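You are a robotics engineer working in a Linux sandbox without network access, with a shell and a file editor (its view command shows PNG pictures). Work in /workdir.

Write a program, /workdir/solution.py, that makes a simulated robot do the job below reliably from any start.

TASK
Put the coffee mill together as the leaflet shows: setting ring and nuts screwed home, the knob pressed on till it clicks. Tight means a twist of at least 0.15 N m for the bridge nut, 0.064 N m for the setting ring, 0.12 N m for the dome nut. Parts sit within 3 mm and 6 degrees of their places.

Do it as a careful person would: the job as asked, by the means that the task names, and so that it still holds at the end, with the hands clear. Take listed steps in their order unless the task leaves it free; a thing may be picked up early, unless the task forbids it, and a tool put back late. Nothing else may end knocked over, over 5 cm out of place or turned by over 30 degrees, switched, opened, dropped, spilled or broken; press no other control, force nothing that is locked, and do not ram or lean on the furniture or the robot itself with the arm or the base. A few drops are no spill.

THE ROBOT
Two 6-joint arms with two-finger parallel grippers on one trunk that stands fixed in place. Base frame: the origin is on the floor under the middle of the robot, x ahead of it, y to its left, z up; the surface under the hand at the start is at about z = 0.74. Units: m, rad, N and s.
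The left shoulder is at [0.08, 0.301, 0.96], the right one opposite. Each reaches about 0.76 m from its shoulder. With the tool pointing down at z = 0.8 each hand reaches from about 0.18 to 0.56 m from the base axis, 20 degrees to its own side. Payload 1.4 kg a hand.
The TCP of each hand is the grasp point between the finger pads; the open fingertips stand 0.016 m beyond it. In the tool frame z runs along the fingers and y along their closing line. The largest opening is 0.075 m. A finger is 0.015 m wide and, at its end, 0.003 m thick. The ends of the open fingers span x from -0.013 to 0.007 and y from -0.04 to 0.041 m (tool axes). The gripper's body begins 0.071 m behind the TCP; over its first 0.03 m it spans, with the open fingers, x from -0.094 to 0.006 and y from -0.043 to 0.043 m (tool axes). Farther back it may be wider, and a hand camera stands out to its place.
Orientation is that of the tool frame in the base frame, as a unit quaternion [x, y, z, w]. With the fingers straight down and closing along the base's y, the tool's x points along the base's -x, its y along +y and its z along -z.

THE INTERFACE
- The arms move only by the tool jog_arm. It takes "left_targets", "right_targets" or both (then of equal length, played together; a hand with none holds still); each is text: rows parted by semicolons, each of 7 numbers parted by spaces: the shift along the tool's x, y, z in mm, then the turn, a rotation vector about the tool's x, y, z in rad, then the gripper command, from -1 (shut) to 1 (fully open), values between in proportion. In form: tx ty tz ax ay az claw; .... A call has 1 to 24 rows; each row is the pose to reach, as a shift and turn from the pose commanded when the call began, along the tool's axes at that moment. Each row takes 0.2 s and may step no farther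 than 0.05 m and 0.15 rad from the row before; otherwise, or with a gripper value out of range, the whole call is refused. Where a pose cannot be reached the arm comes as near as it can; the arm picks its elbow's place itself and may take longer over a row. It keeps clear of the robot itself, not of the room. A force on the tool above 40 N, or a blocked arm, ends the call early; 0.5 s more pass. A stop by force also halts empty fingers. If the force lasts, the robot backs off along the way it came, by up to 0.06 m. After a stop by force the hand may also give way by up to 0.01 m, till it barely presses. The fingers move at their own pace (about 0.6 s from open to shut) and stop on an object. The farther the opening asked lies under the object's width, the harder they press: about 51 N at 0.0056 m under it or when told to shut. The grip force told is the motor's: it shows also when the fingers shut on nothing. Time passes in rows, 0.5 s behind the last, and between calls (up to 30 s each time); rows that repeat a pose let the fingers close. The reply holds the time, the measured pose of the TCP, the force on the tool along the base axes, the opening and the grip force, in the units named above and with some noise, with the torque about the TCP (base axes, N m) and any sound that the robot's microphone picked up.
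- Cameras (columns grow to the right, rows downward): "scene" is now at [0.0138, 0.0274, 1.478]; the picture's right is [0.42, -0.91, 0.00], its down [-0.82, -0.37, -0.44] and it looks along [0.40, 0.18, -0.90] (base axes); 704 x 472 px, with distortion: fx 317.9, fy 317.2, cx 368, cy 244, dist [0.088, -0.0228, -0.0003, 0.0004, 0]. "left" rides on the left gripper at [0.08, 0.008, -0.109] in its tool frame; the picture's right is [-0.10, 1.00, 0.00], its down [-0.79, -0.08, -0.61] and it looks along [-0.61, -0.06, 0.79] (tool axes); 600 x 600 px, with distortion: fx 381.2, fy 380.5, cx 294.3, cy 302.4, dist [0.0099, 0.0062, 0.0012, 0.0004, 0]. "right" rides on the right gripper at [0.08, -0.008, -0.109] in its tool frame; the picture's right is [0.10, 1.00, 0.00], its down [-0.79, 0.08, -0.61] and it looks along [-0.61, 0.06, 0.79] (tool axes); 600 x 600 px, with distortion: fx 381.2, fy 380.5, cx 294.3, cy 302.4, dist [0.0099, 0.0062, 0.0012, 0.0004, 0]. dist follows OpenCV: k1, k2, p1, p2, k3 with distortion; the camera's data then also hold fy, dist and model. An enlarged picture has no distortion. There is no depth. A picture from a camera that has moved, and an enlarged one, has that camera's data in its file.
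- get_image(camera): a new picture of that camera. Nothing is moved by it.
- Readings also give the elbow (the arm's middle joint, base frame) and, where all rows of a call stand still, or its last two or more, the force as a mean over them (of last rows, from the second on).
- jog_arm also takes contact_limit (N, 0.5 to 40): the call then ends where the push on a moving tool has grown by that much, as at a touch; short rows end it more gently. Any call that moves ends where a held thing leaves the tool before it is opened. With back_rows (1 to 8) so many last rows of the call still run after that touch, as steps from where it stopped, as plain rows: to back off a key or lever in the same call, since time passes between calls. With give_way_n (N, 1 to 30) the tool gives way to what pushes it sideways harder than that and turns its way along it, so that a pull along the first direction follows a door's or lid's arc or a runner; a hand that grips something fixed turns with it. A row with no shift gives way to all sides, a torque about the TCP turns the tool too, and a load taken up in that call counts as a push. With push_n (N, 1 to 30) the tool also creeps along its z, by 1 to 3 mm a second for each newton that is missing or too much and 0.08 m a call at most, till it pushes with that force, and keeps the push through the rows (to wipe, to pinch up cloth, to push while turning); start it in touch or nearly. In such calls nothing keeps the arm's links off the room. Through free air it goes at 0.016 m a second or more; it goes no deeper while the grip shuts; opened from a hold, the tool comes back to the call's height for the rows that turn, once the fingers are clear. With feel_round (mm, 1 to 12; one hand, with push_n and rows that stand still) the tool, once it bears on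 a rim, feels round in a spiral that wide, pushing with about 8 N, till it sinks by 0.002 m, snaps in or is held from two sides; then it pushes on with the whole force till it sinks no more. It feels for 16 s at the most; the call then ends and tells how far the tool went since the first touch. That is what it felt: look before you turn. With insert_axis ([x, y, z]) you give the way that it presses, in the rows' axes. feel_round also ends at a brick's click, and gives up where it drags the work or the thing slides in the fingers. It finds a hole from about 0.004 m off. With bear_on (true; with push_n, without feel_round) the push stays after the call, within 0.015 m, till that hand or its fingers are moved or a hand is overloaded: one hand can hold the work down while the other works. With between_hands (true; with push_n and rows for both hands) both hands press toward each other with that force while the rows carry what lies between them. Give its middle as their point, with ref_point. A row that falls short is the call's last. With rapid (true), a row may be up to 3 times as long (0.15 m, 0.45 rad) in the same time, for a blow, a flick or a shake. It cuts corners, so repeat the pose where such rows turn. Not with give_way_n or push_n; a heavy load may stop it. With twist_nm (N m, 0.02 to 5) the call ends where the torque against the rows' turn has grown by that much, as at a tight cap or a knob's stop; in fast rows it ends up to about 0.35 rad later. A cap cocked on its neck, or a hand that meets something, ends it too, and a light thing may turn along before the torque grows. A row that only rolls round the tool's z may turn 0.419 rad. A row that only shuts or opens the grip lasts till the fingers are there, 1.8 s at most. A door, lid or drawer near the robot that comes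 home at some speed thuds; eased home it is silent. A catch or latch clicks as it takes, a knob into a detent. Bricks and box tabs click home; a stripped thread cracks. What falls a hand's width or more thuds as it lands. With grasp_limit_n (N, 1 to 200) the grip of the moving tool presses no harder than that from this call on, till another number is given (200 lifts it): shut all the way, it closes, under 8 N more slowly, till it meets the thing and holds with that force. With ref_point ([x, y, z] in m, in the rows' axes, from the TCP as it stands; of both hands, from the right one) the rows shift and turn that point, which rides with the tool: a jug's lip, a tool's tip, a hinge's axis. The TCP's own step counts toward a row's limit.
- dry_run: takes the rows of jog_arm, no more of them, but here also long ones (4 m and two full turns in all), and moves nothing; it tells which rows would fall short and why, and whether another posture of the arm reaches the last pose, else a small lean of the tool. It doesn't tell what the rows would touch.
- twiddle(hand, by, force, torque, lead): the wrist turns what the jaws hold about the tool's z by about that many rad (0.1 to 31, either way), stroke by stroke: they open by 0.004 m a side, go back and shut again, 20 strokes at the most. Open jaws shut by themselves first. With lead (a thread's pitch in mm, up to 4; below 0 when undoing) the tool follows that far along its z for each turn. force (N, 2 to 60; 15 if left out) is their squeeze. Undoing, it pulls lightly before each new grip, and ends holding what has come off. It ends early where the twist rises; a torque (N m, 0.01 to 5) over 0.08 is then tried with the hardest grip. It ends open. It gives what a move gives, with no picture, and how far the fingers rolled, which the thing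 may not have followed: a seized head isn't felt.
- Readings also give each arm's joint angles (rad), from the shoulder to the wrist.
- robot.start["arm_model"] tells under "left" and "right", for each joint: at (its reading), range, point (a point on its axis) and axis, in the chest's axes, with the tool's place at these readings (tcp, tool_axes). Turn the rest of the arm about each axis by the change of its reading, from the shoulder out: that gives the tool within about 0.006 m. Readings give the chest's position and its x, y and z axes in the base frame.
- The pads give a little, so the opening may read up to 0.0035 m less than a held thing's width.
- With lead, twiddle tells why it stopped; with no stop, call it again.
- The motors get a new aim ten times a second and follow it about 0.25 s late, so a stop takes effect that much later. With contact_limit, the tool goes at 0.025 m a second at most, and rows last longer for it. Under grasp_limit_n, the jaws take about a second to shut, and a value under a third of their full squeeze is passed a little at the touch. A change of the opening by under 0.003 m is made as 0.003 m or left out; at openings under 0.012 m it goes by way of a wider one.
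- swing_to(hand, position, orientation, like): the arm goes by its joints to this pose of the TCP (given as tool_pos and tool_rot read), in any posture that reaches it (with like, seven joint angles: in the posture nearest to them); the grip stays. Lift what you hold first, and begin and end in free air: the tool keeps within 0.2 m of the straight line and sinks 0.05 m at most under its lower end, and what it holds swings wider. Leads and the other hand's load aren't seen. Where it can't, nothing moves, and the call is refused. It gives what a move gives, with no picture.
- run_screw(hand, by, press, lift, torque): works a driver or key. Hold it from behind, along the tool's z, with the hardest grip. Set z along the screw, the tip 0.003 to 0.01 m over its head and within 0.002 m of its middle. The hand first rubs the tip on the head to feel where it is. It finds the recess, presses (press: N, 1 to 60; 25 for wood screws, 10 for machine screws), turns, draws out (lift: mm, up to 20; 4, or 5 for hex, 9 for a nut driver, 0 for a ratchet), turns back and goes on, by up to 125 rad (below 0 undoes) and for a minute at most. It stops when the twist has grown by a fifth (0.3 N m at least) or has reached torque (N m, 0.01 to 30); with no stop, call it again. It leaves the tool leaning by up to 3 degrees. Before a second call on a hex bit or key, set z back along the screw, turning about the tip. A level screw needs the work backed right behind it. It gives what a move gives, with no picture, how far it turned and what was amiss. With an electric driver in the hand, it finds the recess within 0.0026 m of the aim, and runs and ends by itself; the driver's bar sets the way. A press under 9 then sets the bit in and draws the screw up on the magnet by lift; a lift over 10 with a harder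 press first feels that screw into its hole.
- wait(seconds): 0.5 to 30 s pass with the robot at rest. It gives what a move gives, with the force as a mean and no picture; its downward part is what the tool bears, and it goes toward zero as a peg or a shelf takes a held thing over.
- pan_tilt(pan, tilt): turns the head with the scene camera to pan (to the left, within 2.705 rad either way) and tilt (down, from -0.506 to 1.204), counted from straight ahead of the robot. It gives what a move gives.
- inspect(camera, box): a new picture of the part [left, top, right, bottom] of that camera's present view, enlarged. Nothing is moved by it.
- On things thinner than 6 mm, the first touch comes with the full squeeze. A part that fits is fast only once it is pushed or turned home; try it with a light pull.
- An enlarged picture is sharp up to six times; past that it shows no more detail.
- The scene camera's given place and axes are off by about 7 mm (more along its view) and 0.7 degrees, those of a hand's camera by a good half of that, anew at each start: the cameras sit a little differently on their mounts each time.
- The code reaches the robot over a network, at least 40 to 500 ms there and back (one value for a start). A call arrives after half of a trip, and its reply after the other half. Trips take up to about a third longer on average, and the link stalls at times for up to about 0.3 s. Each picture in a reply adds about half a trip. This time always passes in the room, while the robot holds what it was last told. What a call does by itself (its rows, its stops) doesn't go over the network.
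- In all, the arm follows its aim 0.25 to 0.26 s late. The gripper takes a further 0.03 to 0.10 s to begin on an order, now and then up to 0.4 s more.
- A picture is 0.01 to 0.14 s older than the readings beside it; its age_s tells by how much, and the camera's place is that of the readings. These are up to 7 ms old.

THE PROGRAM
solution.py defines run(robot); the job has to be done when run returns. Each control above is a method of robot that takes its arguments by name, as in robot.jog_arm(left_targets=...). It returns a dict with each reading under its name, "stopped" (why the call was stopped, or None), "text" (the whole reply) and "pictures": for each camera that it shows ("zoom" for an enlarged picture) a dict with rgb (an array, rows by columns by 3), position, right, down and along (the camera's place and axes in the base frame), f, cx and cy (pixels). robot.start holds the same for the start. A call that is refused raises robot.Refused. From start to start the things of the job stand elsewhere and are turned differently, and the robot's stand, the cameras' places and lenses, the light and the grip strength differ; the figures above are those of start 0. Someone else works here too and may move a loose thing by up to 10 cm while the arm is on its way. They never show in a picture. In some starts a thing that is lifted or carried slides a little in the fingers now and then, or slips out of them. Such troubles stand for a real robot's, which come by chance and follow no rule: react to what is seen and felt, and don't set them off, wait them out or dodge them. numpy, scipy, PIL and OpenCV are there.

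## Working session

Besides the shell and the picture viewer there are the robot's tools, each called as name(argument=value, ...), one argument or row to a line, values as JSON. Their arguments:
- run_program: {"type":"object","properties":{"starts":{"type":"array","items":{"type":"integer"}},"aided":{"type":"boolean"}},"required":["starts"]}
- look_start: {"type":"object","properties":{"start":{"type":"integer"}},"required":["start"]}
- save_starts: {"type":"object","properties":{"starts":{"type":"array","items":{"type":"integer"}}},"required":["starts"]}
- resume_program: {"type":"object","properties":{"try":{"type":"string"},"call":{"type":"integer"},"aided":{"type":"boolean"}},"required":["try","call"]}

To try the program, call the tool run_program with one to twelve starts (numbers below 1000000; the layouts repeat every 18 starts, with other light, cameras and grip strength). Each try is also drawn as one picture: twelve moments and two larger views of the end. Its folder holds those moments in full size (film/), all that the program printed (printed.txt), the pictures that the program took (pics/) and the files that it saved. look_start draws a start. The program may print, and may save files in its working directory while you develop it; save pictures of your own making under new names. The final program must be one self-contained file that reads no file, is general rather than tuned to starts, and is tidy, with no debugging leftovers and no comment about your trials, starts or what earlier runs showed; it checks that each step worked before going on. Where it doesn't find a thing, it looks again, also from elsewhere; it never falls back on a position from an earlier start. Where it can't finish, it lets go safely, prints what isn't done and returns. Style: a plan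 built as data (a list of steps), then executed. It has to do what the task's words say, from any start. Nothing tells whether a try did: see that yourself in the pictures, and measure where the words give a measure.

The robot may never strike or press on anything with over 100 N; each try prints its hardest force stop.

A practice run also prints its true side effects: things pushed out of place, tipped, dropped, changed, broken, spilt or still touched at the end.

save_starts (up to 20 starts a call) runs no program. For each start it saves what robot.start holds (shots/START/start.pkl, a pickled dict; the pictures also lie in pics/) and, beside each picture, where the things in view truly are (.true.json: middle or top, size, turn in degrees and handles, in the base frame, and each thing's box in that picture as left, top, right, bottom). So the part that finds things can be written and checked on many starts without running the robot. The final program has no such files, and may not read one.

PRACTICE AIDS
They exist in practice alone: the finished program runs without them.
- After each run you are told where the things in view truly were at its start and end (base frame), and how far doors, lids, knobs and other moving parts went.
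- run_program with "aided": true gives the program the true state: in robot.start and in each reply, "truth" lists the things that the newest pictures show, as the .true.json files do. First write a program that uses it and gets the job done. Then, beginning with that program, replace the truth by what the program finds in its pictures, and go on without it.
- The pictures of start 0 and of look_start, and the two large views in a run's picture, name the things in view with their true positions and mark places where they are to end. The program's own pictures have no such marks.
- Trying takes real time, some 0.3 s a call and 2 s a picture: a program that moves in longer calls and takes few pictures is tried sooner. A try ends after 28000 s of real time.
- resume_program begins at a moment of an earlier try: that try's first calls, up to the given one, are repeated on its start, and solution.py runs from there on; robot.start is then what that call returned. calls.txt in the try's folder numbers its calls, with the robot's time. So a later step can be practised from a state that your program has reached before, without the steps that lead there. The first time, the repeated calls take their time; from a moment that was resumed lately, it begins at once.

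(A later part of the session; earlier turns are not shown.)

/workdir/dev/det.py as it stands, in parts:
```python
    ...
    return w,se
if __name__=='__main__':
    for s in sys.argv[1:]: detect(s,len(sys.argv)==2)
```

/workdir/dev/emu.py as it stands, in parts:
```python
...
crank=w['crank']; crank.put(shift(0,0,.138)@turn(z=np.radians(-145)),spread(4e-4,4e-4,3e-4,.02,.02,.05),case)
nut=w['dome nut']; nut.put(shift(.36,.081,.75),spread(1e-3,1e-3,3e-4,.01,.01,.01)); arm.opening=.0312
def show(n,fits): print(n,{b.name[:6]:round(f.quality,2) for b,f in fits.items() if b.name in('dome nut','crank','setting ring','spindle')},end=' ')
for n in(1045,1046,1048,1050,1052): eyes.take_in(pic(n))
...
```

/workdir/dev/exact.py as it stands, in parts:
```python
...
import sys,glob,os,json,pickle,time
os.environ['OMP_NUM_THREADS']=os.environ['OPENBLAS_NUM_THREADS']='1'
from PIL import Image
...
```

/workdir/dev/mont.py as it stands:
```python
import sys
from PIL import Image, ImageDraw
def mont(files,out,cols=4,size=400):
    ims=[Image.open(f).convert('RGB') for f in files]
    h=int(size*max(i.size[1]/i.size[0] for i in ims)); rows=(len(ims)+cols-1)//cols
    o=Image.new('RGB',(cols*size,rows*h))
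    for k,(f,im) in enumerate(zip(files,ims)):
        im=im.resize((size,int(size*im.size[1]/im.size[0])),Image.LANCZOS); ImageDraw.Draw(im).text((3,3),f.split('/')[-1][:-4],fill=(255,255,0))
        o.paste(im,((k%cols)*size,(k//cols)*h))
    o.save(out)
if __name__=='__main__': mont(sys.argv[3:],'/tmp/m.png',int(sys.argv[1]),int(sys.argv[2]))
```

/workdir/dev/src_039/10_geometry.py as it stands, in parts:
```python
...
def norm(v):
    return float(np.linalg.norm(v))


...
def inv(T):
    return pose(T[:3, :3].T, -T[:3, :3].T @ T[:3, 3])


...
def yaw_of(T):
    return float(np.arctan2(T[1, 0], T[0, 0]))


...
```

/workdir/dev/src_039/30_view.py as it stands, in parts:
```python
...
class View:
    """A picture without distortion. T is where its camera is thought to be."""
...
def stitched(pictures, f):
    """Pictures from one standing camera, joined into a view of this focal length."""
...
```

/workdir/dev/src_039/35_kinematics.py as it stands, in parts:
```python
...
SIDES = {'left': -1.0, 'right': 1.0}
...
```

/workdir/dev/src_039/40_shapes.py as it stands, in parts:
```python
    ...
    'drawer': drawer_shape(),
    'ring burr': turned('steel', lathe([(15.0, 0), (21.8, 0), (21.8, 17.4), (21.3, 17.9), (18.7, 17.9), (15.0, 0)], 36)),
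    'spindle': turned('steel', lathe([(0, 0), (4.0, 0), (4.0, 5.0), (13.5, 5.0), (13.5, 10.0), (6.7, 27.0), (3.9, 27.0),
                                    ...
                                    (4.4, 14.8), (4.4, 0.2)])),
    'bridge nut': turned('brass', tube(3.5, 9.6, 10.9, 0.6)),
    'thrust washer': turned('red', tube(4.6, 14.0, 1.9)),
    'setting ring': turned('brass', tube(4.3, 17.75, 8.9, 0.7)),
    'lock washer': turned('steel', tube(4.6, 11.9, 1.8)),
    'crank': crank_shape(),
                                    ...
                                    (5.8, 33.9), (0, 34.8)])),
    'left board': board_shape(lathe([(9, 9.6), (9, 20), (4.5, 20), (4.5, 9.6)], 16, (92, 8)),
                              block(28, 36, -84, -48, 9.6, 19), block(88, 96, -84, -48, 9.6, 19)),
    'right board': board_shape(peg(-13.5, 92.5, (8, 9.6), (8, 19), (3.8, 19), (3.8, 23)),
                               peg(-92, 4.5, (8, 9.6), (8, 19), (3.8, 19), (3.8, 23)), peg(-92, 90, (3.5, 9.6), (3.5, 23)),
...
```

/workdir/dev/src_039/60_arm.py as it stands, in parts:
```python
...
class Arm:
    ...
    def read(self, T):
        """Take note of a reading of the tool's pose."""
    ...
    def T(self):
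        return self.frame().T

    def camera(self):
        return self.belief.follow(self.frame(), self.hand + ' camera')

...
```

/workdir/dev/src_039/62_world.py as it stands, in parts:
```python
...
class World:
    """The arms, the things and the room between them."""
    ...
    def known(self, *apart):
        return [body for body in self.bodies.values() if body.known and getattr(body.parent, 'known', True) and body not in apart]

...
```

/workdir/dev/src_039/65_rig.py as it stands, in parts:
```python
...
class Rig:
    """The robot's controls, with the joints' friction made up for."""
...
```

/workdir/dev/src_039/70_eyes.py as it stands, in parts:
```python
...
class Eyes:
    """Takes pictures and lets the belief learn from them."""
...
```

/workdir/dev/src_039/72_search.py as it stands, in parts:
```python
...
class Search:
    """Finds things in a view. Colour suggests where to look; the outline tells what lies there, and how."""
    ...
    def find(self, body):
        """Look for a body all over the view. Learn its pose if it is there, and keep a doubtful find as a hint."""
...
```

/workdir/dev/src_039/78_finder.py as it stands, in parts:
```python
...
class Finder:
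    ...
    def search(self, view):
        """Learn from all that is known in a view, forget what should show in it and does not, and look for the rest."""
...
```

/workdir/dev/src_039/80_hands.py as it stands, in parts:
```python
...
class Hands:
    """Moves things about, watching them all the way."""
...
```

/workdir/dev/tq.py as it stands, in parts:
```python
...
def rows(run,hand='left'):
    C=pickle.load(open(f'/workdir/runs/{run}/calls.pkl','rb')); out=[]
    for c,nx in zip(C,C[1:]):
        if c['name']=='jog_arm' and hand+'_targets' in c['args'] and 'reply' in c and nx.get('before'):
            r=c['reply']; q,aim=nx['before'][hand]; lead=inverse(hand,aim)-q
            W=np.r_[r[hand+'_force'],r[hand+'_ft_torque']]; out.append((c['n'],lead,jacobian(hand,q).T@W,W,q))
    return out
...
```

```bash
cd /workdir && cat > dev/shadow.py <<'E'
# shadow error-state filter over recorded ops: try extra persistent unknowns
import os
os.environ['OMP_NUM_THREADS']=os.environ['OPENBLAS_NUM_THREADS']='1'
import pickle,sys,numpy as np,collections
KINDS=['case','drawer','ring burr','spindle','funnel','bridge','bush','bridge nut','thrust washer','setting ring','lock washer','crank','dome nut','knob','left board','right board']
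def kind(n): return n.rstrip(' 12')
def shadow(ops,size=0.0,mean=None,held_w=1.0):
    used=max(o[2].stop for o in ops if o[0]=='put'); N=used+len(KINDS)
    d=np.zeros(N); P=np.zeros((N,N)); saved={}; marks=[]; init=set()
    need={o[1] for o in ops if o[0]=='restore'}
    for o in ops:
        t=o[0]
        if t=='put': s=o[2]; d[s]=0; P[s]=0; P[:,s]=0; P[s,s]=o[3]
        elif t=='blur':
            s,k=o[2],o[4]
            if k<1: d[s]*=k; P[s]*=k; P[:,s]*=k
            P[s,s]+=o[3]
        elif t=='replace':
            s=o[2]; J=np.zeros((6,N)); J[:,:used]=o[3].toarray()[:,:used]; rows=J@P; own=rows@J.T; P[s]=rows; P[:,s]=rows.T; P[s,s]=own; d[s]=J@d
        elif t=='state':
            if o[1] in need: saved[o[1]]=(d.copy(),P.copy(),set(init)); [saved.pop(k) for k in list(saved) if k<o[1]-30]
        elif t=='restore': d,P,init=[x.copy() for x in saved[o[1]]]
        elif t=='learn':
            _,Js,info,pull,step,ctx=o; J=np.zeros((Js.shape[0],N)); J[:,:used]=Js.toarray()[:,:used]
            if ctx:
                k=used+KINDS.index(kind(ctx['name'])); T=ctx['T']; p=T[:3,:3]@ctx['centre']+T[:3,3]
                if k not in init: init.add(k); P[k,k]=size**2; d[k]=(mean or {}).get(kind(ctx['name']),0)*1e-3
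                J[:3,k]=-p/ctx['radius']
                if ctx['held']: info=info*held_w; pull=pull*held_w
            PJ=P@J.T; g=PJ@np.linalg.inv(np.eye(len(J))+info@J@PJ); d+=g@(pull-info@J@d); P-=g@info@PJ.T; P=(P+P.T)/2; d[:used]-=step[:used]
        elif t=='mark':
            _,tag,name,n,J,err,sight=o; e=err+J.toarray()[:,:used]@d[:used]
            a=sight*(1,1,0); a/=np.linalg.norm(a); b=np.cross((0,0,1),a)
            marks.append((kind(name),n,np.array([e@a,e@b,e[2]])*1e3))
    return marks,{k:(d[used+i]*1e3,np.sqrt(P[used+i,used+i])*1e3) for i,k in enumerate(KINDS)}
def load(s): return pickle.load(open(f'/workdir/ops/{s}.pkl','rb'))
def table(res):
    # res: {start: marks}; per kind: mean over starts of the per-start mean error, and rms of all
    for k in KINDS[2:14]:
        per=[np.array([m[2] for m in ms if m[0]==k]) for ms in res.values()]; per=[p for p in per if len(p)]
        if per: M=np.array([p.mean(0) for p in per]); print(f'  {k:14s} n={sum(map(len,per)):3d} mean',M.mean(0).round(2),'sd',M.std(0).round(2),' along by start',M[:,0].round(1))
if __name__=='__main__':
    import time
    np.set_printoptions(suppress=True,linewidth=200)
    starts=sys.argv[1].split(','); OPS={s:load(s) for s in starts}
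    for spec in sys.argv[2:]:
        t0=time.time(); out={s:eval(f'shadow(o,{spec})') for s,o in OPS.items()}; print(spec,round(time.time()-t0))
        table({s:o[0] for s,o in out.items()})
        if 'size=0,' not in spec+',':
            for k in KINDS: print(f'    size {k:14s}',np.array([o[1][k][0] for o in out.values()]).round(2),'+-',round(np.mean([o[1][k][1] for o in out.values()]),2))
E
python3 dev/shadow.py 152,181 size=0 size=3e-4; ls ops
```

```text
size=0 1
  ring burr      n=  4 mean [-0.16  0.27  1.08] sd [0.04 0.36 0.2 ]  along by start [-0.1 -0.2]
  spindle        n=  8 mean [ 0.93  0.27 -1.14] sd [0.12 0.18 0.03]  along by start [0.8 1. ]
  funnel         n= 12 mean [0.41 0.05 0.25] sd [0.64 0.14 0.17]  along by start [ 1.  -0.2]
  bridge         n=  7 mean [0.09 0.06 0.39] sd [0.16 0.17 0.32]  along by start [ 0.2 -0.1]
  bush           n= 17 mean [ 0.12 -0.19  1.06] sd [0.43 0.01 0.04]  along by start [ 0.5 -0.3]
  bridge nut     n= 12 mean [-0.31 -0.4   1.07] sd [0.9  0.03 0.48]  along by start [ 0.6 -1.2]
  thrust washer  n= 15 mean [-0.06  0.16 -0.03] sd [0.09 0.14 1.03]  along by start [-0.1  0. ]
  setting ring   n= 12 mean [ 0.55 -0.    0.19] sd [0.15 0.41 0.23]  along by start [0.7 0.4]
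  lock washer    n= 10 mean [-0.34 -0.15 -0.17] sd [0.22 0.48 0.49]  along by start [-0.1 -0.6]
  crank          n=  7 mean [0.15 0.54 0.52] sd [0.07 0.54 0.25]  along by start [0.1 0.2]
  dome nut       n= 23 mean [ 1.25  0.47 -1.35] sd [1.85 0.49 2.84]  along by start [ 3.1 -0.6]
  knob           n=  5 mean [-0.89  0.47  1.65] sd [0.59 0.98 0.31]  along by start [-1.5 -0.3]
size=3e-4 1
  ring burr      n=  4 mean [-0.01  0.25  0.88] sd [0.16 0.37 0.3 ]  along by start [ 0.2 -0.2]
  spindle        n=  8 mean [ 0.76  0.26 -0.61] sd [0.21 0.16 0.4 ]  along by start [0.6 1. ]
  funnel         n= 12 mean [-0.    0.12  0.68] sd [0.79 0.   0.31]  along by start [ 0.8 -0.8]
  bridge         n=  7 mean [0.01 0.08 0.46] sd [0.19 0.15 0.29]  along by start [ 0.2 -0.2]
  bush           n= 17 mean [ 0.11 -0.23  0.98] sd [0.36 0.03 0.35]  along by start [ 0.5 -0.3]
  bridge nut     n= 12 mean [ 0.46 -0.44 -0.03] sd [0.98 0.04 0.58]  along by start [ 1.4 -0.5]
  thrust washer  n= 15 mean [-0.12  0.15  0.21] sd [0.07 0.11 0.94]  along by start [-0.2 -0. ]
  setting ring   n= 12 mean [ 0.32 -0.03  0.29] sd [0.25 0.41 0.55]  along by start [0.1 0.6]
  lock washer    n= 10 mean [-0.78 -0.14  0.72] sd [0.18 0.51 0.26]  along by start [-0.6 -1. ]
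  crank          n=  7 mean [0.14 0.53 0.41] sd [0.04 0.5  0.33]  along by start [0.2 0.1]
  dome nut       n= 23 mean [-0.04  0.4   0.2 ] sd [0.85 0.41 1.61]  along by start [ 0.8 -0.9]
  knob           n=  5 mean [-0.64  0.46  0.39] sd [0.77 0.95 0.96]  along by start [-1.4  0.1]
    size case           [-0.14 -0.14] +- 0.05
    size drawer         [-0.36  0.  ] +- 0.13
    size ring burr      [0.03 0.05] +- 0.01
    size spindle        [0.09 0.03] +- 0.05
    size funnel         [-0.12 -0.13] +- 0.02
    size bridge         [ 0.07 -0.13] +- 0.04
    size bush           [0.06 0.09] +- 0.02
    size bridge nut     [0.1  0.13] +- 0.01
    size thrust washer  [0.01 0.  ] +- 0.03
    size setting ring   [-0.03 -0.01] +- 0.02
    size lock washer    [-0.05 -0.06] +- 0.02
    size crank          [-0.15 -0.04] +- 0.05
    size dome nut       [ 0.02 -0.03] +- 0.03
    size knob           [0.19 0.13] +- 0.07
    size left board     [-0.2   0.06] +- 0.11
    size right board    [ 0.11 -0.13] +- 0.11
152.pkl
181.pkl
```

```bash
cd /workdir && cat dev/replay.py dev/emu.py; cat runs/039_start1004/printed.txt; ls runs/039_start1004 runs/039_start1004/film; cat src/78_finder.py
```

```text
# helpers to replay a snapshot: w,eyes,view=scene(run,n)
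import sys; ARGS=sys.argv[1:]; __name__='x'
exec(open('/workdir/dev/dims.py').read())
np.set_printoptions(precision=3,suppress=True,linewidth=200)
class R: start=pickle.load(open('/workdir/shots/0/start.pkl','rb'))
def scene(run,n):
    run='/workdir/runs/'+run; s=pickle.load(open(f'{run}/snap/{n:04d}.pkl','rb')); w=World(R.start); eyes=Eyes(Rig(R,w))
    w.belief.P*=0
    for k,T in s['bodies'].items(): w[k].put(T,spread([5e-4]*3,[.004]*3))
    v=load_view(run,n,s['camera']); v.T=s['T']; eyes.camera=lambda view: w.belief.fixed(s['T'])
    for h,(T,o,q) in s['arms'].items():
        a=w.arms[h]; a.q,a.opening=q,o; a.frame=lambda q=None,T=T: w.belief.fixed(T)
    return w,eyes,v,s
# emulate the estimator on the pictures of an unaided run
exec(open('/workdir/dev/common.py').read())
from PIL import Image
run='/workdir/runs/039_start1005'
class R: start=pickle.load(open('/workdir/shots/1005/start.pkl','rb'))
w=World(R.start); rig=Rig(R,w); eyes=Eyes(rig); hands=Hands(rig,eyes); mill=Mill(hands); arm=w.arms['left']; w.arms['right'].q=np.array([-1.6,.35,1.4,1.3,0,0])
def pic(n,cam='left'):
    f=glob.glob(f'{run}/pics/{n:03d}_*.png')[0]; d=json.load(open(f[:-4]+'.json')); d['rgb']=np.array(Image.open(f).convert('RGB')); v=View(d); v.camera=cam
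    if cam!='scene': T=v.told@inv(arm.mount); arm.aim=T; arm.read(T); arm.lead*=0
    v.T=eyes.camera(v).T; return v
first_pic=sorted(int(f.split('/')[-1].split('_')[0]) for f in glob.glob(run+'/pics/*zoom.png'))[0]
eyes.picture=lambda *a,**k: pic(first_pic); eyes.find_fingers(arm)
case=w['case']; case.put(shift(.346,.188,TABLE)@turn(z=np.radians(105)),spread(1e-3,1e-3,2e-4,.003,.003,.01))
for st in PLAN[4:14]: w[st.name].put(shift(st.x*MM,0,st.seat*MM),spread(4e-4,4e-4,3e-4,.004,.004,.01),case)
for n,o in((967,.016),(968,.016),(970,.016)): pass
crank=w['crank']; crank.put(shift(0,0,.138)@turn(z=np.radians(-145)),spread(4e-4,4e-4,3e-4,.02,.02,.05),case)
nut=w['dome nut']; nut.put(shift(.36,.081,.75),spread(1e-3,1e-3,3e-4,.01,.01,.01)); arm.opening=.0312
def show(n,fits): print(n,{b.name[:6]:round(f.quality,2) for b,f in fits.items() if b.name in('dome nut','crank','setting ring','spindle')},end=' ')
for n in(1045,1046,1048,1050,1052): eyes.take_in(pic(n))
g=[g for g in grips_for(nut)]; T=arm.T; nut.respin(yaw_of(inv(nut.T)@T@inv(g[0].tool@turn(y=0))))
best=min(((norm(gap(nut.T@turn(z=h)@k.tool,T)*(100,100,100,1,1,1)),h,i) for i,k in enumerate(g) for h in (0,np.pi))); nut.respin(best[1]); grip=g[best[2]]; print(best,grip.tool)
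arm.read(forward('left',arm.solve(nut.T@grip.tool))); arm.lead*=0; nut.hand_to(arm); arm.load,arm.grip,arm.opening=nut,grip,.0167
nut.unsettle((.8e-3,1.5e-3,.6e-3),(.04,.012,.04),grip.place[:3,3]); hands.between_pads(nut,grip); st=PLAN[15]
for n in (1059,1064,1066,1069,1072,0,1076,1080,0,1084,1090,1093,1095,0,1099,0,1103,1111,1117,1125,0,1136,1144,1152,1161,0,1172,1180,1188,1192,0,1196,0,1202,1204,1207,1209,1215,0,1219,0,1223,0,1227,0,1231,0,1235,1242,0,1246,1249,1253):
    if not n: nut.unsettle(.4e-3,.03,grip.place[:3,3]); mill.jostle(st); continue
    v=pic(n); eyes.follow_slide(v,nut,grip.place[:3,3]); show(n,eyes.take_in(v)); d=nut.T[:3,3]-mill.place(st,156.5)[:3,3]; s=unit((arm.T[:3,:3]@SIGHT)*(1,1,0))
    print('far/side/up',np.array([d@s,d@np.cross(UP,s),d[2]])*1e3,'tilt',np.degrees([nut.T[:3,2]@s,nut.T[:3,2]@np.cross(UP,s)]).round(),'in hand',apply(nut.local,grip.place[:3,3])*1e3)
The bridge nut 1 is tight, with 0.29 N m.
The bridge nut 2 is tight, with 0.28 N m.
The setting ring is tight, with 0.23 N m.
Trying again, as the lock washer has slipped out of the fingers.
Trying again, as no way to bring the lock washer to its place.
Trying again, as no way to bring the lock washer to its place.
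Trying again, as no way to bring the lock washer to its place.
Trying again, as no way to bring the lock washer to its place.
Trying again, as no way to bring the lock washer to its place.
Trying again, as no way to bring the lock washer to its place.
Stopped, as no way to bring the lock washer to its place. Not done: lock washer, crank, dome nut, knob, drawer
runs/039_start1004:
calls.txt
film
film.png
pics
printed.txt
solution.py

runs/039_start1004/film:
00_0s.png
01_46s.png
02_88s.png
03_151s.png
04_244s.png
05_393s.png
06_554s.png
07_762s.png
08_942s.png
09_1159s.png
10_1357s.png
11_1545s.png
# ---------------------------------------------------------------- looking for things

class Lost(Trouble):
    """A body is not where it was thought to be."""

    def __init__(self, body, how):
        super().__init__(f'the {body.name} {how}')
        self.body = body


def table_grid(step):
    return np.array([(*spot, TABLE) for spot in itertools.product(*map(np.arange, *WORKPLACE + step / 2, (step, step)))])


class Finder:
    """Looks for things with the head, and with the hands where the head does not see them."""

    def __init__(self, rig, eyes):
        self.rig, self.eyes, self.world = rig, eyes, rig.world

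    def missing(self):
        """The things that are not known, in the order in which they are best looked for."""
        return sorted((body for body in self.world.bodies.values() if not body.known), key=lambda body: -body.shape.radius)

    def search(self, view):
        """Learn from all that is known in a view, forget what should show in it and does not, and look for the rest."""
        fits, blinds = self.eyes.take_in(view), self.eyes.blinds(view)
        for body in self.world.known(*fits):
            if not body.parent and body.kind not in FACING:
                body.known = share_shown(view, body.shape, inv(view.T) @ body.T, self.eyes.in_the_way(view, body, blinds)) < 0.8
        search = Search(self.eyes, view)
        for body in self.missing():
            if body.kind not in FACING or body.kind in BOARDS and view.camera == 'scene':
                search.find(body)

    def survey(self):
        """Look over the whole table with the head."""
        rig, eyes, leaflet = self.rig, self.eyes, self.world['leaflet']
        for arm in self.world.arms.values():
            rig.park(arm)
        rig.call('pan_tilt', pan=0.15, tilt=1.05)
        whole = eyes.picture('scene')
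        if not (leaflet.known and eyes.measure(whole, leaflet, eyes.blinds(whole)).good):
            leaflet.known = False
            Search(eyes, whole).find(leaflet)
        self.search(eyes.mosaic(table_grid(0.02)))

    def view_of(self, arm, point, distance, azimuths=ALL_ROUND, slants=(0.1, 0.4, 0.65, 0.9)):
        """Move a hand so that its camera looks at a point from one of these sides. Returns its picture, or None."""
        world = self.world
        solids = [(body.shape, body.T) for body in world.known() if norm(apply(body.T, body.shape.centre) - point) > 0.03]
        cameras = [shift(*point) @ turn(z=azimuth) @ turn(y=slant) @ shift(z=distance) @ DOWN @ turn(z=roll - np.pi / 2)
                   for azimuth in azimuths for slant in slants for roll in (-0.4, 0, 0.4)]
        cameras = [T for T in cameras if not hidden(apply(inv(T), [point]), [(s, inv(T) @ at) for s, at in solids], 0.02)[0]]
        if not cameras:
            return None
        grip = types.SimpleNamespace(tool=inv(arm.mount), opening=WIDEST, width=WIDEST, back=-0.02, cost=0.0)
        holds = Holds(world, arm, Station(cameras, 0 * UP), [grip], world.obstacles(arm, arms=False))
        if (at := holds.best()) is None:
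            return None
        self.rig.park(world.other(arm))
        self.rig.travel(arm, arm.solve(holds.tools[at]), WIDEST)
        return self.eyes.picture(arm.hand)

    def search_deck(self, body):
        """Look for a part on top of the case, as it may have slipped out over it."""
        case, arm = self.world['case'], self.world.arms['left']
        if case.known and (view := self.view_of(arm, apply(case.T, DECK * UP), 0.22, slants=(0.1, 0.4))):
            if case in self.eyes.take_in(view):
                DeckSearch(self.eyes, view).find(body)

    def seek(self, body):
        """Find a body: from the head, then with a hand where there is a hint of it or the head cannot see, then all over."""
        world, eyes = self.world, self.eyes
        body.hints = [(0.4, body.T[:3, 3])] if body.name in world.belief.values else []
        if not body.known:
            self.survey()
        if not body.known and world['drawer'].fitted and not world['funnel'].fitted:
            self.search_deck(body)
        if body.known:
            return
        head, spots = inv(eyes.whole['scene'].told), table_grid(0.015)
        solids = [(PLATE, head)] + [(other.shape, head @ other.T) for other in world.known() if other.kind not in FACING]
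        likely = (0.05 + hidden(apply(head, spots), solids) * (world.elbow_room(spots) > 0.012)) * (world.inland(spots) > -0.05)
        near, unseen = cKDTree(spots).query_ball_point(spots, 0.12), np.ones(len(spots))
        for _ in range(12):
            wanted = unseen * (likely + sum(200 * (merit - 0.25) ** 2 * (np.hypot(*(spots - at).T[:2]) < 0.025)
                                            for merit, at in body.hints))
            k = np.argmax([wanted[each].sum() for each in near])
            spot = np.average(spots[near[k]], 0, wanted[near[k]] ** 2)
            unseen *= np.interp(np.linalg.norm(spots - spot, axis=1), (0.05, 0.12, 0.16), (0.01, 0.15, 1))
            arm = min(world.arms.values(), key=lambda arm: norm(foot(arm.hand) - spot) + bool(arm.load))
            if not world.other(arm).load and (view := self.view_of(arm, spot + UP * 0.015, 0.25)):
                self.search(view)
            if body.known:
                return
        raise Trouble(f'the {body.name} is nowhere to be seen')

    def confirm(self, arm, body):
        """Look closely at a body with a hand that is over it. Tells whether it lies about as was thought."""
        eyes, before = self.eyes, body.T
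        wide = eyes.picture(arm.hand)
        seen = body in eyes.take_in(wide)
        view = eyes.picture(arm.hand, apply(body.T, body.shape.corners), 200)
        fit = eyes.take_in(view).get(body)
        if body.shape.turned and not body.parent and (seen or fit):
            search = Search(eyes, view, by_colour=False)
            find = search.best(body, [view.project(apply(body.T, body.shape.centre))])
            if find.merit > (max(fit.quality + 0.04, 0.5) if fit else 0.42):
                search.adopt(body, find)
            if body.kind in UPENDED:
                eyes.tell_ends(view, body)
        elif not (seen or fit):
            body.known = False
            Search(eyes, wide).find(body)
        if not body.known:
            body.missed_at.append(apply(before, body.shape.centre))
            raise Lost(body, 'is not where it was')
        body.missed_at.clear()
        moved = gap(*(T @ shift(*body.shape.centre) for T in (stood(body.T, before, body.shape.turned), body.T)))
        return norm(moved[:3]) < 0.007 and abs(moved[2]) < 0.004 and norm(moved[3:]) < 0.1

    def close_up(self, body):
        """Learn better how a body lies, with the nearer hand."""
        middle = apply(body.T, body.shape.centre)
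        arm = min(self.world.arms.values(), key=lambda arm: norm(foot(arm.hand) - middle))
        if self.view_of(arm, middle, 0.2):
            self.confirm(arm, body)

    def face_case(self):
        """From above the case looks the same when turned half round. See from the sides where its opening is."""
        eyes, case, votes = self.eyes, self.world['case'], []
        for hand, askew in zip(['right', 'left'] * 3, (0.2, 0.2, 0.5, 0.5, 0.75, 0.75)):
            sides = yaw_of(case.T) + np.add.outer((-np.pi / 2, np.pi / 2), (-askew, askew)).ravel()
            view = self.view_of(self.world.arms[hand], apply(case.T, (0, 0, 0.04)), 0.26, sides, (0.65, 0.8, 0.95, 1.1))
            if view and case not in eyes.take_in(view):
                raise Lost(case, 'is not where it was')
            if view:
                view = eyes.picture(hand, apply(case.T, case.shape.corners))
                eyes.take_in(view)
                votes.append(preference(view, case.shape, [inv(view.T) @ case.T @ turn(z=half) for half in (0, np.pi)],
                                        eyes.in_the_way(view, case, eyes.blinds(view)), 2 * MM))
            if len(votes) > 1 and abs(sum(votes)) > 0.3:
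                return case.respin(np.pi * (sum(votes) < 0))
        raise Trouble('the case does not show its opening')
```

```bash
cd /workdir && ls runs/039_start1004/pics/*.png | sort -t/ -k4 -n | tail -22 | xargs -n1 basename | tr '\n' ' '; F=$(ls runs/039_start1004/pics/*_{left,right}.png | sort -t/ -k4 -n | tail -4); python3 dev/mont.py 2 560 $F
```

```text
988_zoom.png 992_left.png 993_left.png 994_zoom.png 1001_left.png 1002_left.png 1003_zoom.png 1010_left.png 1011_left.png 1012_zoom.png 1020_left.png 1021_left.png 1022_zoom.png 1029_left.png 1030_left.png 1031_zoom.png 1039_left.png 1040_left.png 1041_zoom.png 1050_left.png 1051_left.png 1052_zoom.png 
```

View /tmp/m.png

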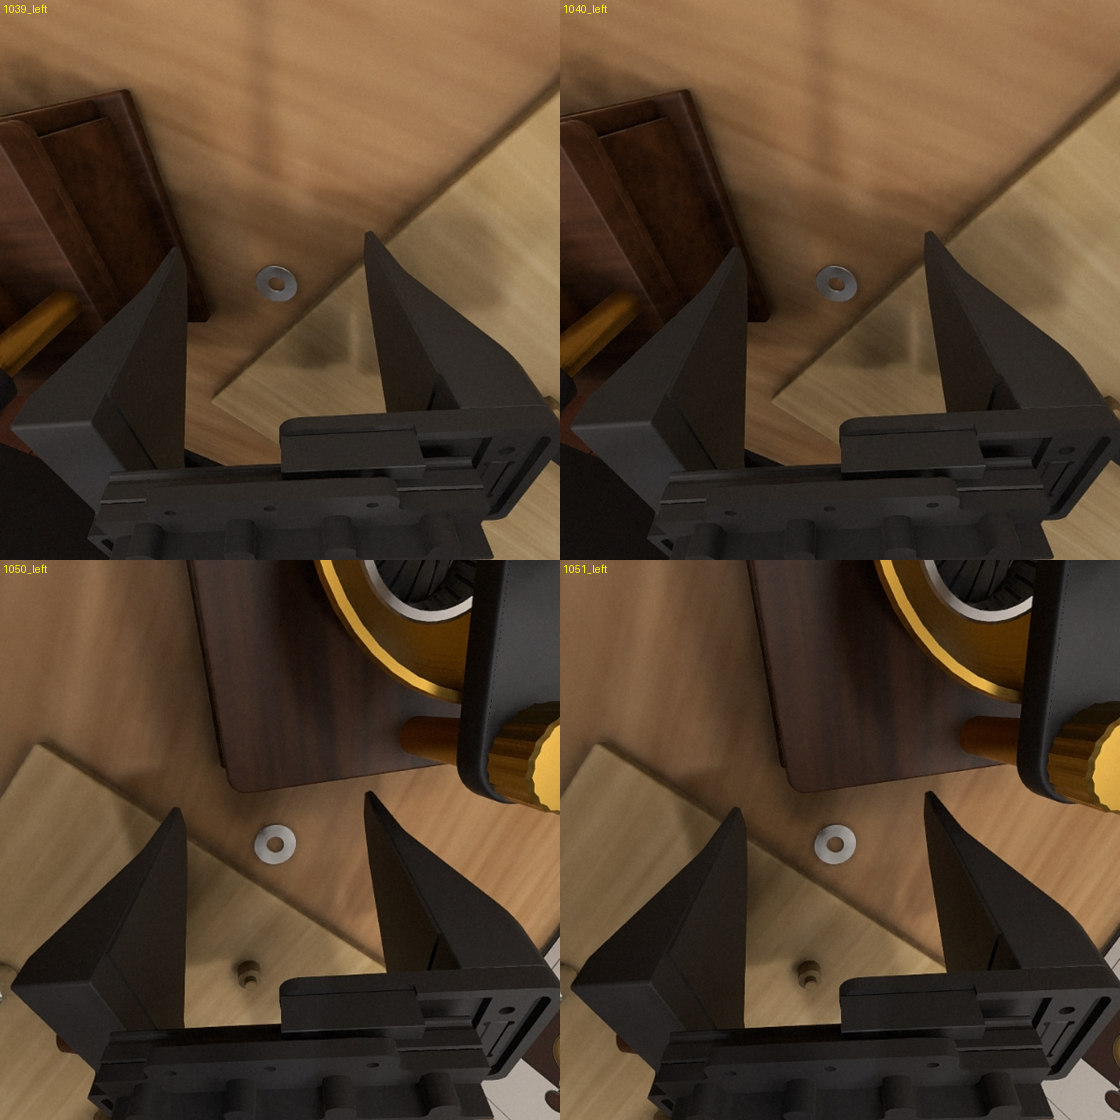

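```bash
cd /workdir && cat dev/common.py dev/seq.py; python3 dev/seq.py 1004 940 995 | cut -c1-200 | tail -50
```

```text
import pickle, glob, json, sys, time
for _f in sorted(glob.glob('/workdir/src/*.py')): exec(compile(open(_f).read(),_f,'exec'))
np.set_printoptions(precision=2, suppress=True, linewidth=200)
import sys,glob,os,json,numpy as np
run=glob.glob('/workdir/runs/*start'+sys.argv[1])[-1]; a,b=map(int,sys.argv[2:4])
calls=[l.split() for l in open(run+'/calls.txt') if l.split()[0].isdigit()]
fs=sorted((f for f in glob.glob(run+'/pics/*.png') if not os.path.basename(f).startswith('000')),key=lambda f:int(os.path.basename(f).split('_')[0])); it=iter(fs); out=[]; mv=''
for c in calls:
    if c[3] in('inspect','get_image'):
        f=next(it); n=int(os.path.basename(f).split('_')[0]); d=json.load(open(f[:-4]+'.json'))
        if a<=n<=b: out.append(f"{mv} {n}{'H' if d['position'][2]>1.3 else ''}/{d['f']/100:.0f}")
        mv=''
    else: mv+='.' if c[3]=='jog_arm' else 'S'
print(''.join(out))
. 941/11. 943/11. 945/11........ 954/11S...S. 962/4 963/11S..S 968H/3 969H/16 970H/16 971H/16 972H/16 973H/16 974H/16 975H/16 976H/16 977H/16 978H/16 979H/16 980H/16 981H/16 982H/16 983H/16 984H/16 98
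```

```bash
cd /workdir && cat src/72_search.py
```

```text
# ---------------------------------------------------------------- finding things in a picture

# The materials' colours (see hues) less that of the table, and how much they vary.
COLOURS = {'table': ((0, 0, 0), (0.035, 0.04, 0.25)), 'pine': ((-0.11, -0.02, 0.1), (0.03, 0.04, 0.25)),
           'paper': ((-0.21, -0.31, 0.25), (0.05, 0.06, 0.25)), 'black': ((-0.2, -0.33, -0.75), (0.06, 0.08, 0.35)),
           'brass': ((0.12, 0.7, -0.4), (0.13, 0.27, 0.5)), 'copper': ((0.32, 0.27, -0.3), (0.1, 0.15, 0.4)),
           'oak': ((0.08, 0.08, -0.55), (0.05, 0.07, 0.33)), 'red': ((0.67, -0.26, -0.64), (0.14, 0.08, 0.35)),
           'steel': ((-0.13, -0.2, -0.1), (0.1, 0.15, 0.5)), 'walnut': ((0.14, -0.02, -0.95), (0.1, 0.15, 0.45))}
# The part of the room in which things are looked for: least and greatest x and y.
WORKPLACE = np.array([(0.13, -0.55), (0.74, 0.8)])


def hues(rgb):
    """The logarithms of red over green, of green over blue, and of green."""
    return cv2.transform(np.log(rgb.astype(np.float32) + 6), np.array([(1.0, -1, 0), (0, 1, -1), (0, 1, 0)]))


def density(colours, material):
    mean, deviations = np.float32(COLOURS[material])
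    return np.exp(-0.5 * (((colours - mean) / deviations) ** 2).sum(-1)) / deviations.prod()


class Palette:
    """A small copy of a view: how much each pixel looks like each material, and which pixels are not yet explained."""

    def __init__(self, world, view, blinds):
        self.world, self.view = world, view
        zoom = view.f * max(-view.T[2, 2], 0.5) / (view.T[2, 3] - TABLE)
        self.scale = min(1.0, 500 / zoom)
        self.zoom = zoom * self.scale
        small = cv2.resize(view.rgb, None, fx=self.scale, fy=self.scale, interpolation=cv2.INTER_AREA)
        self.free = cv2.erode(np.uint8(small.any(-1)), np.ones((3, 3)))
        self.cover(blinds + [(body.shape, body.T) for body in world.known() if body.kind not in BOARDS])
        colours = hues(small)
        colours -= self.cast(colours) if self.free.any() else 0
        densities = {material: density(colours, material) for material in COLOURS}
        wood = densities['table'] + densities['pine']
        self.likeness = {material: d / (wood + d * (material != 'pine') + 3) for material, d in densities.items()}
        top = cv2.morphologyEx(np.uint8(wood > 150), cv2.MORPH_OPEN, np.ones((9, 9)))
        if top.any():
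            cv2.fillConvexPoly(top, cv2.convexHull(cv2.findNonZero(top)), 1)
            self.free &= cv2.dilate(top, np.ones((13, 13)))
        ground = view.on_level(np.argwhere(self.free >= 0)[:, ::-1] / self.scale, TABLE).reshape(*self.free.shape, 3)
        self.in_range = (np.abs(ground[..., :2] - WORKPLACE.mean(0)) < np.ptp(WORKPLACE, axis=0) / 2 + 0.03).all(-1)
        self.in_range &= np.linalg.norm(ground - view.T[:3, 3], axis=-1) < view.f / 900
        xx, xy, yy = gradients(np.log(np.float32(small) + 25))
        self.edginess = np.dstack([xx, xy, yy]) * ((xx + yy) / ((xx + yy) ** 2 + 0.13 ** 4))[..., None]

    def cover(self, solids, free=0):
        """Nothing else is to be found where these solids show, unless they are called free."""
        for shape, T in solids:
            tris = apply(inv(self.view.T) @ T, shape.tris)
            for tri in np.clip(self.view.pixels(tris[tris[..., 2].min(1) > 0.005]) * self.scale, -5000, 5000):
                cv2.fillConvexPoly(self.free, np.int32(np.rint(tri)), free)

    def cast(self, colours):
        """The table's colour in this light."""
        rows, columns = (each[::7] for each in np.nonzero(self.free))
        ground = self.view.on_level(np.c_[columns, rows] / self.scale, TABLE)
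        outward = (np.abs(ground[:, :2] - WORKPLACE.mean(0)) / np.ptp(WORKPLACE, axis=0)).max(1)
        middle = np.argsort(outward)[:max((outward < 0.5).sum() // 2, 50)]
        seen = colours[rows[middle], columns[middle]]
        pine = 0.02 + 0.96 * (self.world.floor(ground[middle]) > TABLE) if all(self.world[b].known for b in BOARDS) else 0.5
        return max((np.median(seen, 0) + (redder, 0, 0) for redder in np.arange(-0.04, 0.14, 0.01)), key=lambda cast:
                   np.log(pine * density(seen - cast, 'pine') + (1 - pine) * density(seen - cast, 'table') + 30).sum())

    def likely_pixels(self, body):
        """Where a body's colours gather and, unless it is large, edges run all ways."""
        shape = body.shape

        def gathered(values):
            return cv2.GaussianBlur(np.float32(values), (0, 0), np.sqrt(shape.area.sum()) * self.zoom / 6.5)

        score = gathered(self.free * np.max([self.likeness[material] for material in set(shape.paint)], 0))
        if body.kind not in FACING:
            xx, xy, yy = gathered(self.edginess * cv2.erode(self.free, np.ones((5, 5)))[..., None]).transpose(2, 0, 1)
            score = (score + 0.05) * (xx + yy - np.hypot(xx - yy, 2 * xy)) * self.in_range
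        spots = [at for at in summits(score, 4 if shape.radius > 0.07 else 8) if score[at] > score.max() / 20]
        if body.kind in BOARDS:
            spots = sorted(spots[:2], key=lambda at: at[1], reverse=body.kind == 'right board')[:1]
        return (np.reshape(spots, (-1, 2))[:, ::-1] + 0.5) / self.scale - 0.5

    def tint(self, shape, T):
        """How well the picture's colours go with a shape at T, from 0 to 1."""
        points, which = apply(T, shape.skin[0]), shape.skin[1]
        facing = np.maximum((unit(self.view.T[:3, 3] - points) * (shape.normals[which] @ T[:3, :3].T)).sum(1), 0)
        pixels = self.view.project(points)
        columns, rows = np.clip((pixels + 0.5) * self.scale, 0, np.array(self.free.shape[::-1]) - 1).astype(int).T
        like = sum(self.likeness[material][rows, columns] * (shape.paint[which] == material) for material in set(shape.paint))
        shown = facing * self.view.within(pixels) * self.free[rows, columns]
        return float(like @ shown / max(shown.sum(), 0.6 * facing.sum()))


@dataclasses.dataclass
class Rest:
    """A way in which a shape may lie; by how much its height and tilt may differ from that, and how unusual it is."""
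    shape: Shape
    middle: np.ndarray
    turn: np.ndarray
    rise: float
    tilt: float
    odd: float

    @property
    def T(self):
        return shift(*self.middle) @ self.turn @ shift(*-self.shape.centre)

    def doubt(self, aside):
        return about_point(apply(self.turn, self.shape.centre), (aside, aside, self.rise), (self.tilt, self.tilt, 0.2))


Find = collections.namedtuple('Find', 'merit fit rest')


class Search:
    """Finds things in a view. Colour suggests where to look; the outline tells what lies there, and how."""

    def __init__(self, eyes, view, by_colour=True):
        self.eyes, self.world, self.view, self.blinds = eyes, eyes.world, view, eyes.blinds(view)
        self.palette = Palette(self.world, view, self.blinds) if by_colour else None

    def tint(self, shape, T):
        return self.palette.tint(shape, T) if self.palette else 1.0

    def off_fixtures(self, point):
        """How far a point is from the pegs and rests on the boards, seen from above."""
        boards = [self.world[name] for name in BOARDS if self.world[name].known]
        return min((np.hypot(*(apply(board.T, board.cloud) - point).T[:2]).min() for board in boards), default=1.0)

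    def rests(self, body, pixel):
        """The ways in which a body may lie with its middle at a pixel."""
        world, view, shape = self.world, self.view, body.shape
        spot = view.on_level(pixel, TABLE + BOARD / 2 + min(shape.centre[2], 0.02))
        ring = level(circle(shape.radius + 0.004, 16), 0) * (shape.radius < 0.1)
        floors = world.floor(spot + ring)
        downhill = (floors.max() - floors) @ ring
        spot = view.on_level(pixel, TABLE + BOARD + REST + shape.centre[2])
        raised = body.kind in ON_RESTS and self.off_fixtures(spot) < 0.6 * shape.radius
        for T, leaning, odd in postures(body.kind, downhill):
            height = -apply(T, shape.corners - shape.centre)[:, 2].min()
            floor = TABLE if leaning else world.floor(view.on_level([pixel], TABLE + BOARD + height))[0] + REST * raised
            tilt = 0.12 if norm(downhill) or abs(T[2, 2]) < 0.9 else 0.04 if body.kind in ON_RESTS else 0.01
            yield Rest(shape, view.on_level(pixel, floor + height), T, 0.005 if norm(downhill) else 0.0007, tilt, odd)

    def propped(self, rest, pixel):
        """The ways in which a rest may be tipped by something under one side."""
        radius = rest.shape.radius
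        middle, most = self.view.on_level(pixel, rest.middle[2] + 0.005), min(0.02 / radius, 0.5)
        return [Rest(rest.shape, middle, turn(*way * most * share, spin) @ rest.turn, 0.005, 0.1, rest.odd + 0.05)
                for way in circle(1, 8) for share in (0.5, 1) for spin in (-0.08, 0, 0.08)]

    def guesses(self, body, pixel, reach, rests=None):
        """Each rest near a pixel, slid to where its outline lies best on the picture's edges, with a score."""
        view, shape, found = self.view, body.shape, []
        rests = rests or list(self.rests(body, pixel))
        size = shape.radius * view.f / max(apply(inv(view.T), rests[0].middle)[2], 0.05)
        scale = min(1.0, (36 if shape.radius > 0.05 else 22) / size)
        edges = EdgeMap(view, pixel - 2 * size, pixel + 2 * size, scale)
        span = int(reach * size * scale) + 1
        for rest in rests:
            trace = Trace(view, shape, inv(view.T) @ rest.T, (), 60)
            if len(trace.points) > 15:
                score = edges.slide(trace.pixels, trace.normals, (span, span))
                at = np.unravel_index(score.argmax(), score.shape)
                rest.middle = view.on_level(pixel + (np.array(at[::-1]) - span) / scale, rest.middle[2])
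                found.append((score[at] + 0.3 * min(self.tint(shape, rest.T), 0.6) - rest.odd, rest, 1.6 / scale))
        return sorted(found, key=first, reverse=True)

    def credit(self, body, fit, odd, others):
        """What a fit is worth as a find: less if its colours are wrong, if little of it shows, or if nothing can be there."""
        shape, T, shown = body.shape, self.view.T @ fit.T, 1.0
        middle = apply(T, shape.centre)
        if fit.quality and body.kind not in FACING:
            shown = min(share_shown(self.view, shape, fit.T, others) / 0.6, fit.crosswise() / 0.17, 1.0)
            odd += 0.6 * max(fit.lopsided() - 0.15, 0) + 0.1 * sum(norm(middle - spot) < 0.02 for spot in body.missed_at)
            odd += 0.2 * (body.kind not in (*ON_RESTS, 'bush') and self.off_fixtures(middle) < 0.005)
        return (fit.merit() - odd) * shown * min(1.0, 0.25 + 5 * shape.radius + 1.6 * self.tint(shape, T))

    def best(self, body, pixels):
        """The best find of a body near any of the pixels."""
        view, shape, belief, camera = self.view, body.shape, self.world.belief, self.eyes.camera(self.view)
        others, axes = self.eyes.in_the_way(view, body, self.blinds), twice(view.T[:3, :3].T)

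        def fitted(rest, start, width):
            frame = belief.fixed(rest.T).seen_from(camera)
            fit = Fit(view, shape, start, frame.T, axes @ rest.doubt(0.02) @ axes.T + belief.doubt(frame), others, width)
            return Find(self.credit(body, fit, rest.odd, others), fit, rest)

        def refined(finds):
            best = max(finds, key=first, default=Find(0.0, None, None))
            if best.merit < 0.2:
                return best
            starts, width = likely_starts(view, best.fit.trace, axes @ best.rest.doubt(0.1 * shape.radius) @ axes.T / 6)
            return max([best] + [fitted(best.rest, start, width) for start in starts], key=first)

        rough = sorted((guess for pixel in pixels for guess in self.guesses(body, pixel, 0.8)[:1]), key=first, reverse=True)
        finds = [fitted(rest, inv(view.T) @ rest.T, width) for score, near, _ in rough[:3] if score > rough[0][0] - 0.15
                 for _, rest, width in self.guesses(body, view.project(near.middle), 0.25)[:6]]
        best = refined(finds)
        if 0.2 < best.merit < 0.5 and body.kind not in (*FACING, 'case'):
            pixel = view.pixels(apply(best.fit.T, shape.centre))
            propped = self.guesses(body, pixel, 0.25, self.propped(best.rest, pixel))[:4]
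            best = max(best, refined([fitted(rest, inv(view.T) @ rest.T, width) for _, rest, width in propped]), key=first)
        return best

    def find(self, body):
        """Look for a body all over the view. Learn its pose if it is there, and keep a doubtful find as a hint."""
        find = self.best(body, self.palette.likely_pixels(body))
        if find.merit > (0.36 if body.shape.radius > 0.04 else 0.45) + 0.05 * (self.view.camera != 'scene'):
            self.adopt(body, find)
            self.palette.cover([] if body.kind in BOARDS else [(body.shape, body.T)])
        elif find.merit > 0.25:
            body.hints.append((find.merit, find.rest.middle))

    def adopt(self, body, find):
        before = self.world.belief.values.get(body.name, pose())
        body.put(find.rest.T, find.rest.doubt(0.02))
        self.world.belief.learn(body.frame().seen_from(self.eyes.camera(self.view)).J, find.fit.information, find.fit.pull)
        self.world.keep_above_floor(body)
        if body.kind == 'case':
            askew = yaw_of(inv(body.local) @ before)
            covered = any(other.parent is body for other in self.world.known())
            body.respin(askew - wrap(askew, np.pi / 2 if covered else np.pi))
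        self.view.T = self.eyes.camera(self.view).T


class DeckSearch(Search):
    """Finds a thing that has fallen onto the case's top, or askew into the seat there."""

    def __init__(self, eyes, view):
        super().__init__(eyes, view)
        case = self.world['case']
        self.seat = apply(case.T, DECK * UP)
        self.palette.free[:] = 0
        self.palette.cover([(case.shape, case.T @ shift(z=above)) for above in (0, 0.03)], free=1)
        self.palette.cover(self.blinds)

    def rests(self, body, pixel):
        view, shape = self.view, body.shape
        inward = (self.seat - view.on_level(pixel, self.seat[2] + 0.01)) * (1, 1, 0)
        for T, leaning, odd in postures(body.kind, inward * (norm(inward) < 0.03)):
            sunk = BOARD * (0.5 if leaning else 0.8 * (norm(inward) < 0.012))
            height = -apply(T, shape.corners - shape.centre)[:, 2].min()
            yield Rest(shape, view.on_level(pixel, self.seat[2] - sunk + height), T, 0.001 + sunk / 2, 0.12, odd + 0.06)
```

```bash
cd /workdir && cat > dev/sc1004.py <<'E'
exec(open('/workdir/dev/common.py').read())
from PIL import Image
run='/workdir/runs/039_start1004'
class R: start=pickle.load(open('/workdir/shots/1004/start.pkl','rb'))
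w=World(R.start); rig=Rig(R,w); eyes=Eyes(rig); hands=Hands(rig,eyes)
def raw(n):
    f=glob.glob(f'{run}/pics/{n:03d}_*.png')[0]; d=json.load(open(f[:-4]+'.json')); d['rgb']=np.array(Image.open(f).convert('RGB')); return d
for a in w.arms.values(): a.q=np.array([-SIDES[a.hand]*1.6,.35,1.4,1.3,0,0])
v=View(raw(968)); v.camera='scene'; v.T=eyes.camera(v).T; Search(eyes,v).find(w['leaflet'])
v=stitched([raw(n) for n in range(969,989)],1600.); v.camera='scene'; v.T=eyes.camera(v).T; hands.finder.search(v)
for b in w.known(): print(b.name,b.T[:3,3].round(3)*1000,np.degrees(yaw_of(b.T)).round())
pickle.dump({b.name:b.T for b in w.known()},open('/workdir/data/sc1004.pkl','wb'))
E
python3 dev/sc1004.py; ls ops
```

```text
case [348. 138. 738.] -60.0
lock washer [367.  22. 740.] 0.0
crank [ 361. -131.  758.] -106.0
dome nut [256. -97. 750.] -0.0
knob [ 296. -118.  759.] 39.0
left board [350. 397. 740.] -90.0
right board [ 353. -144.  740.] -106.0
leaflet [680.  96. 740.] -88.0
152.pkl
181.pkl
```

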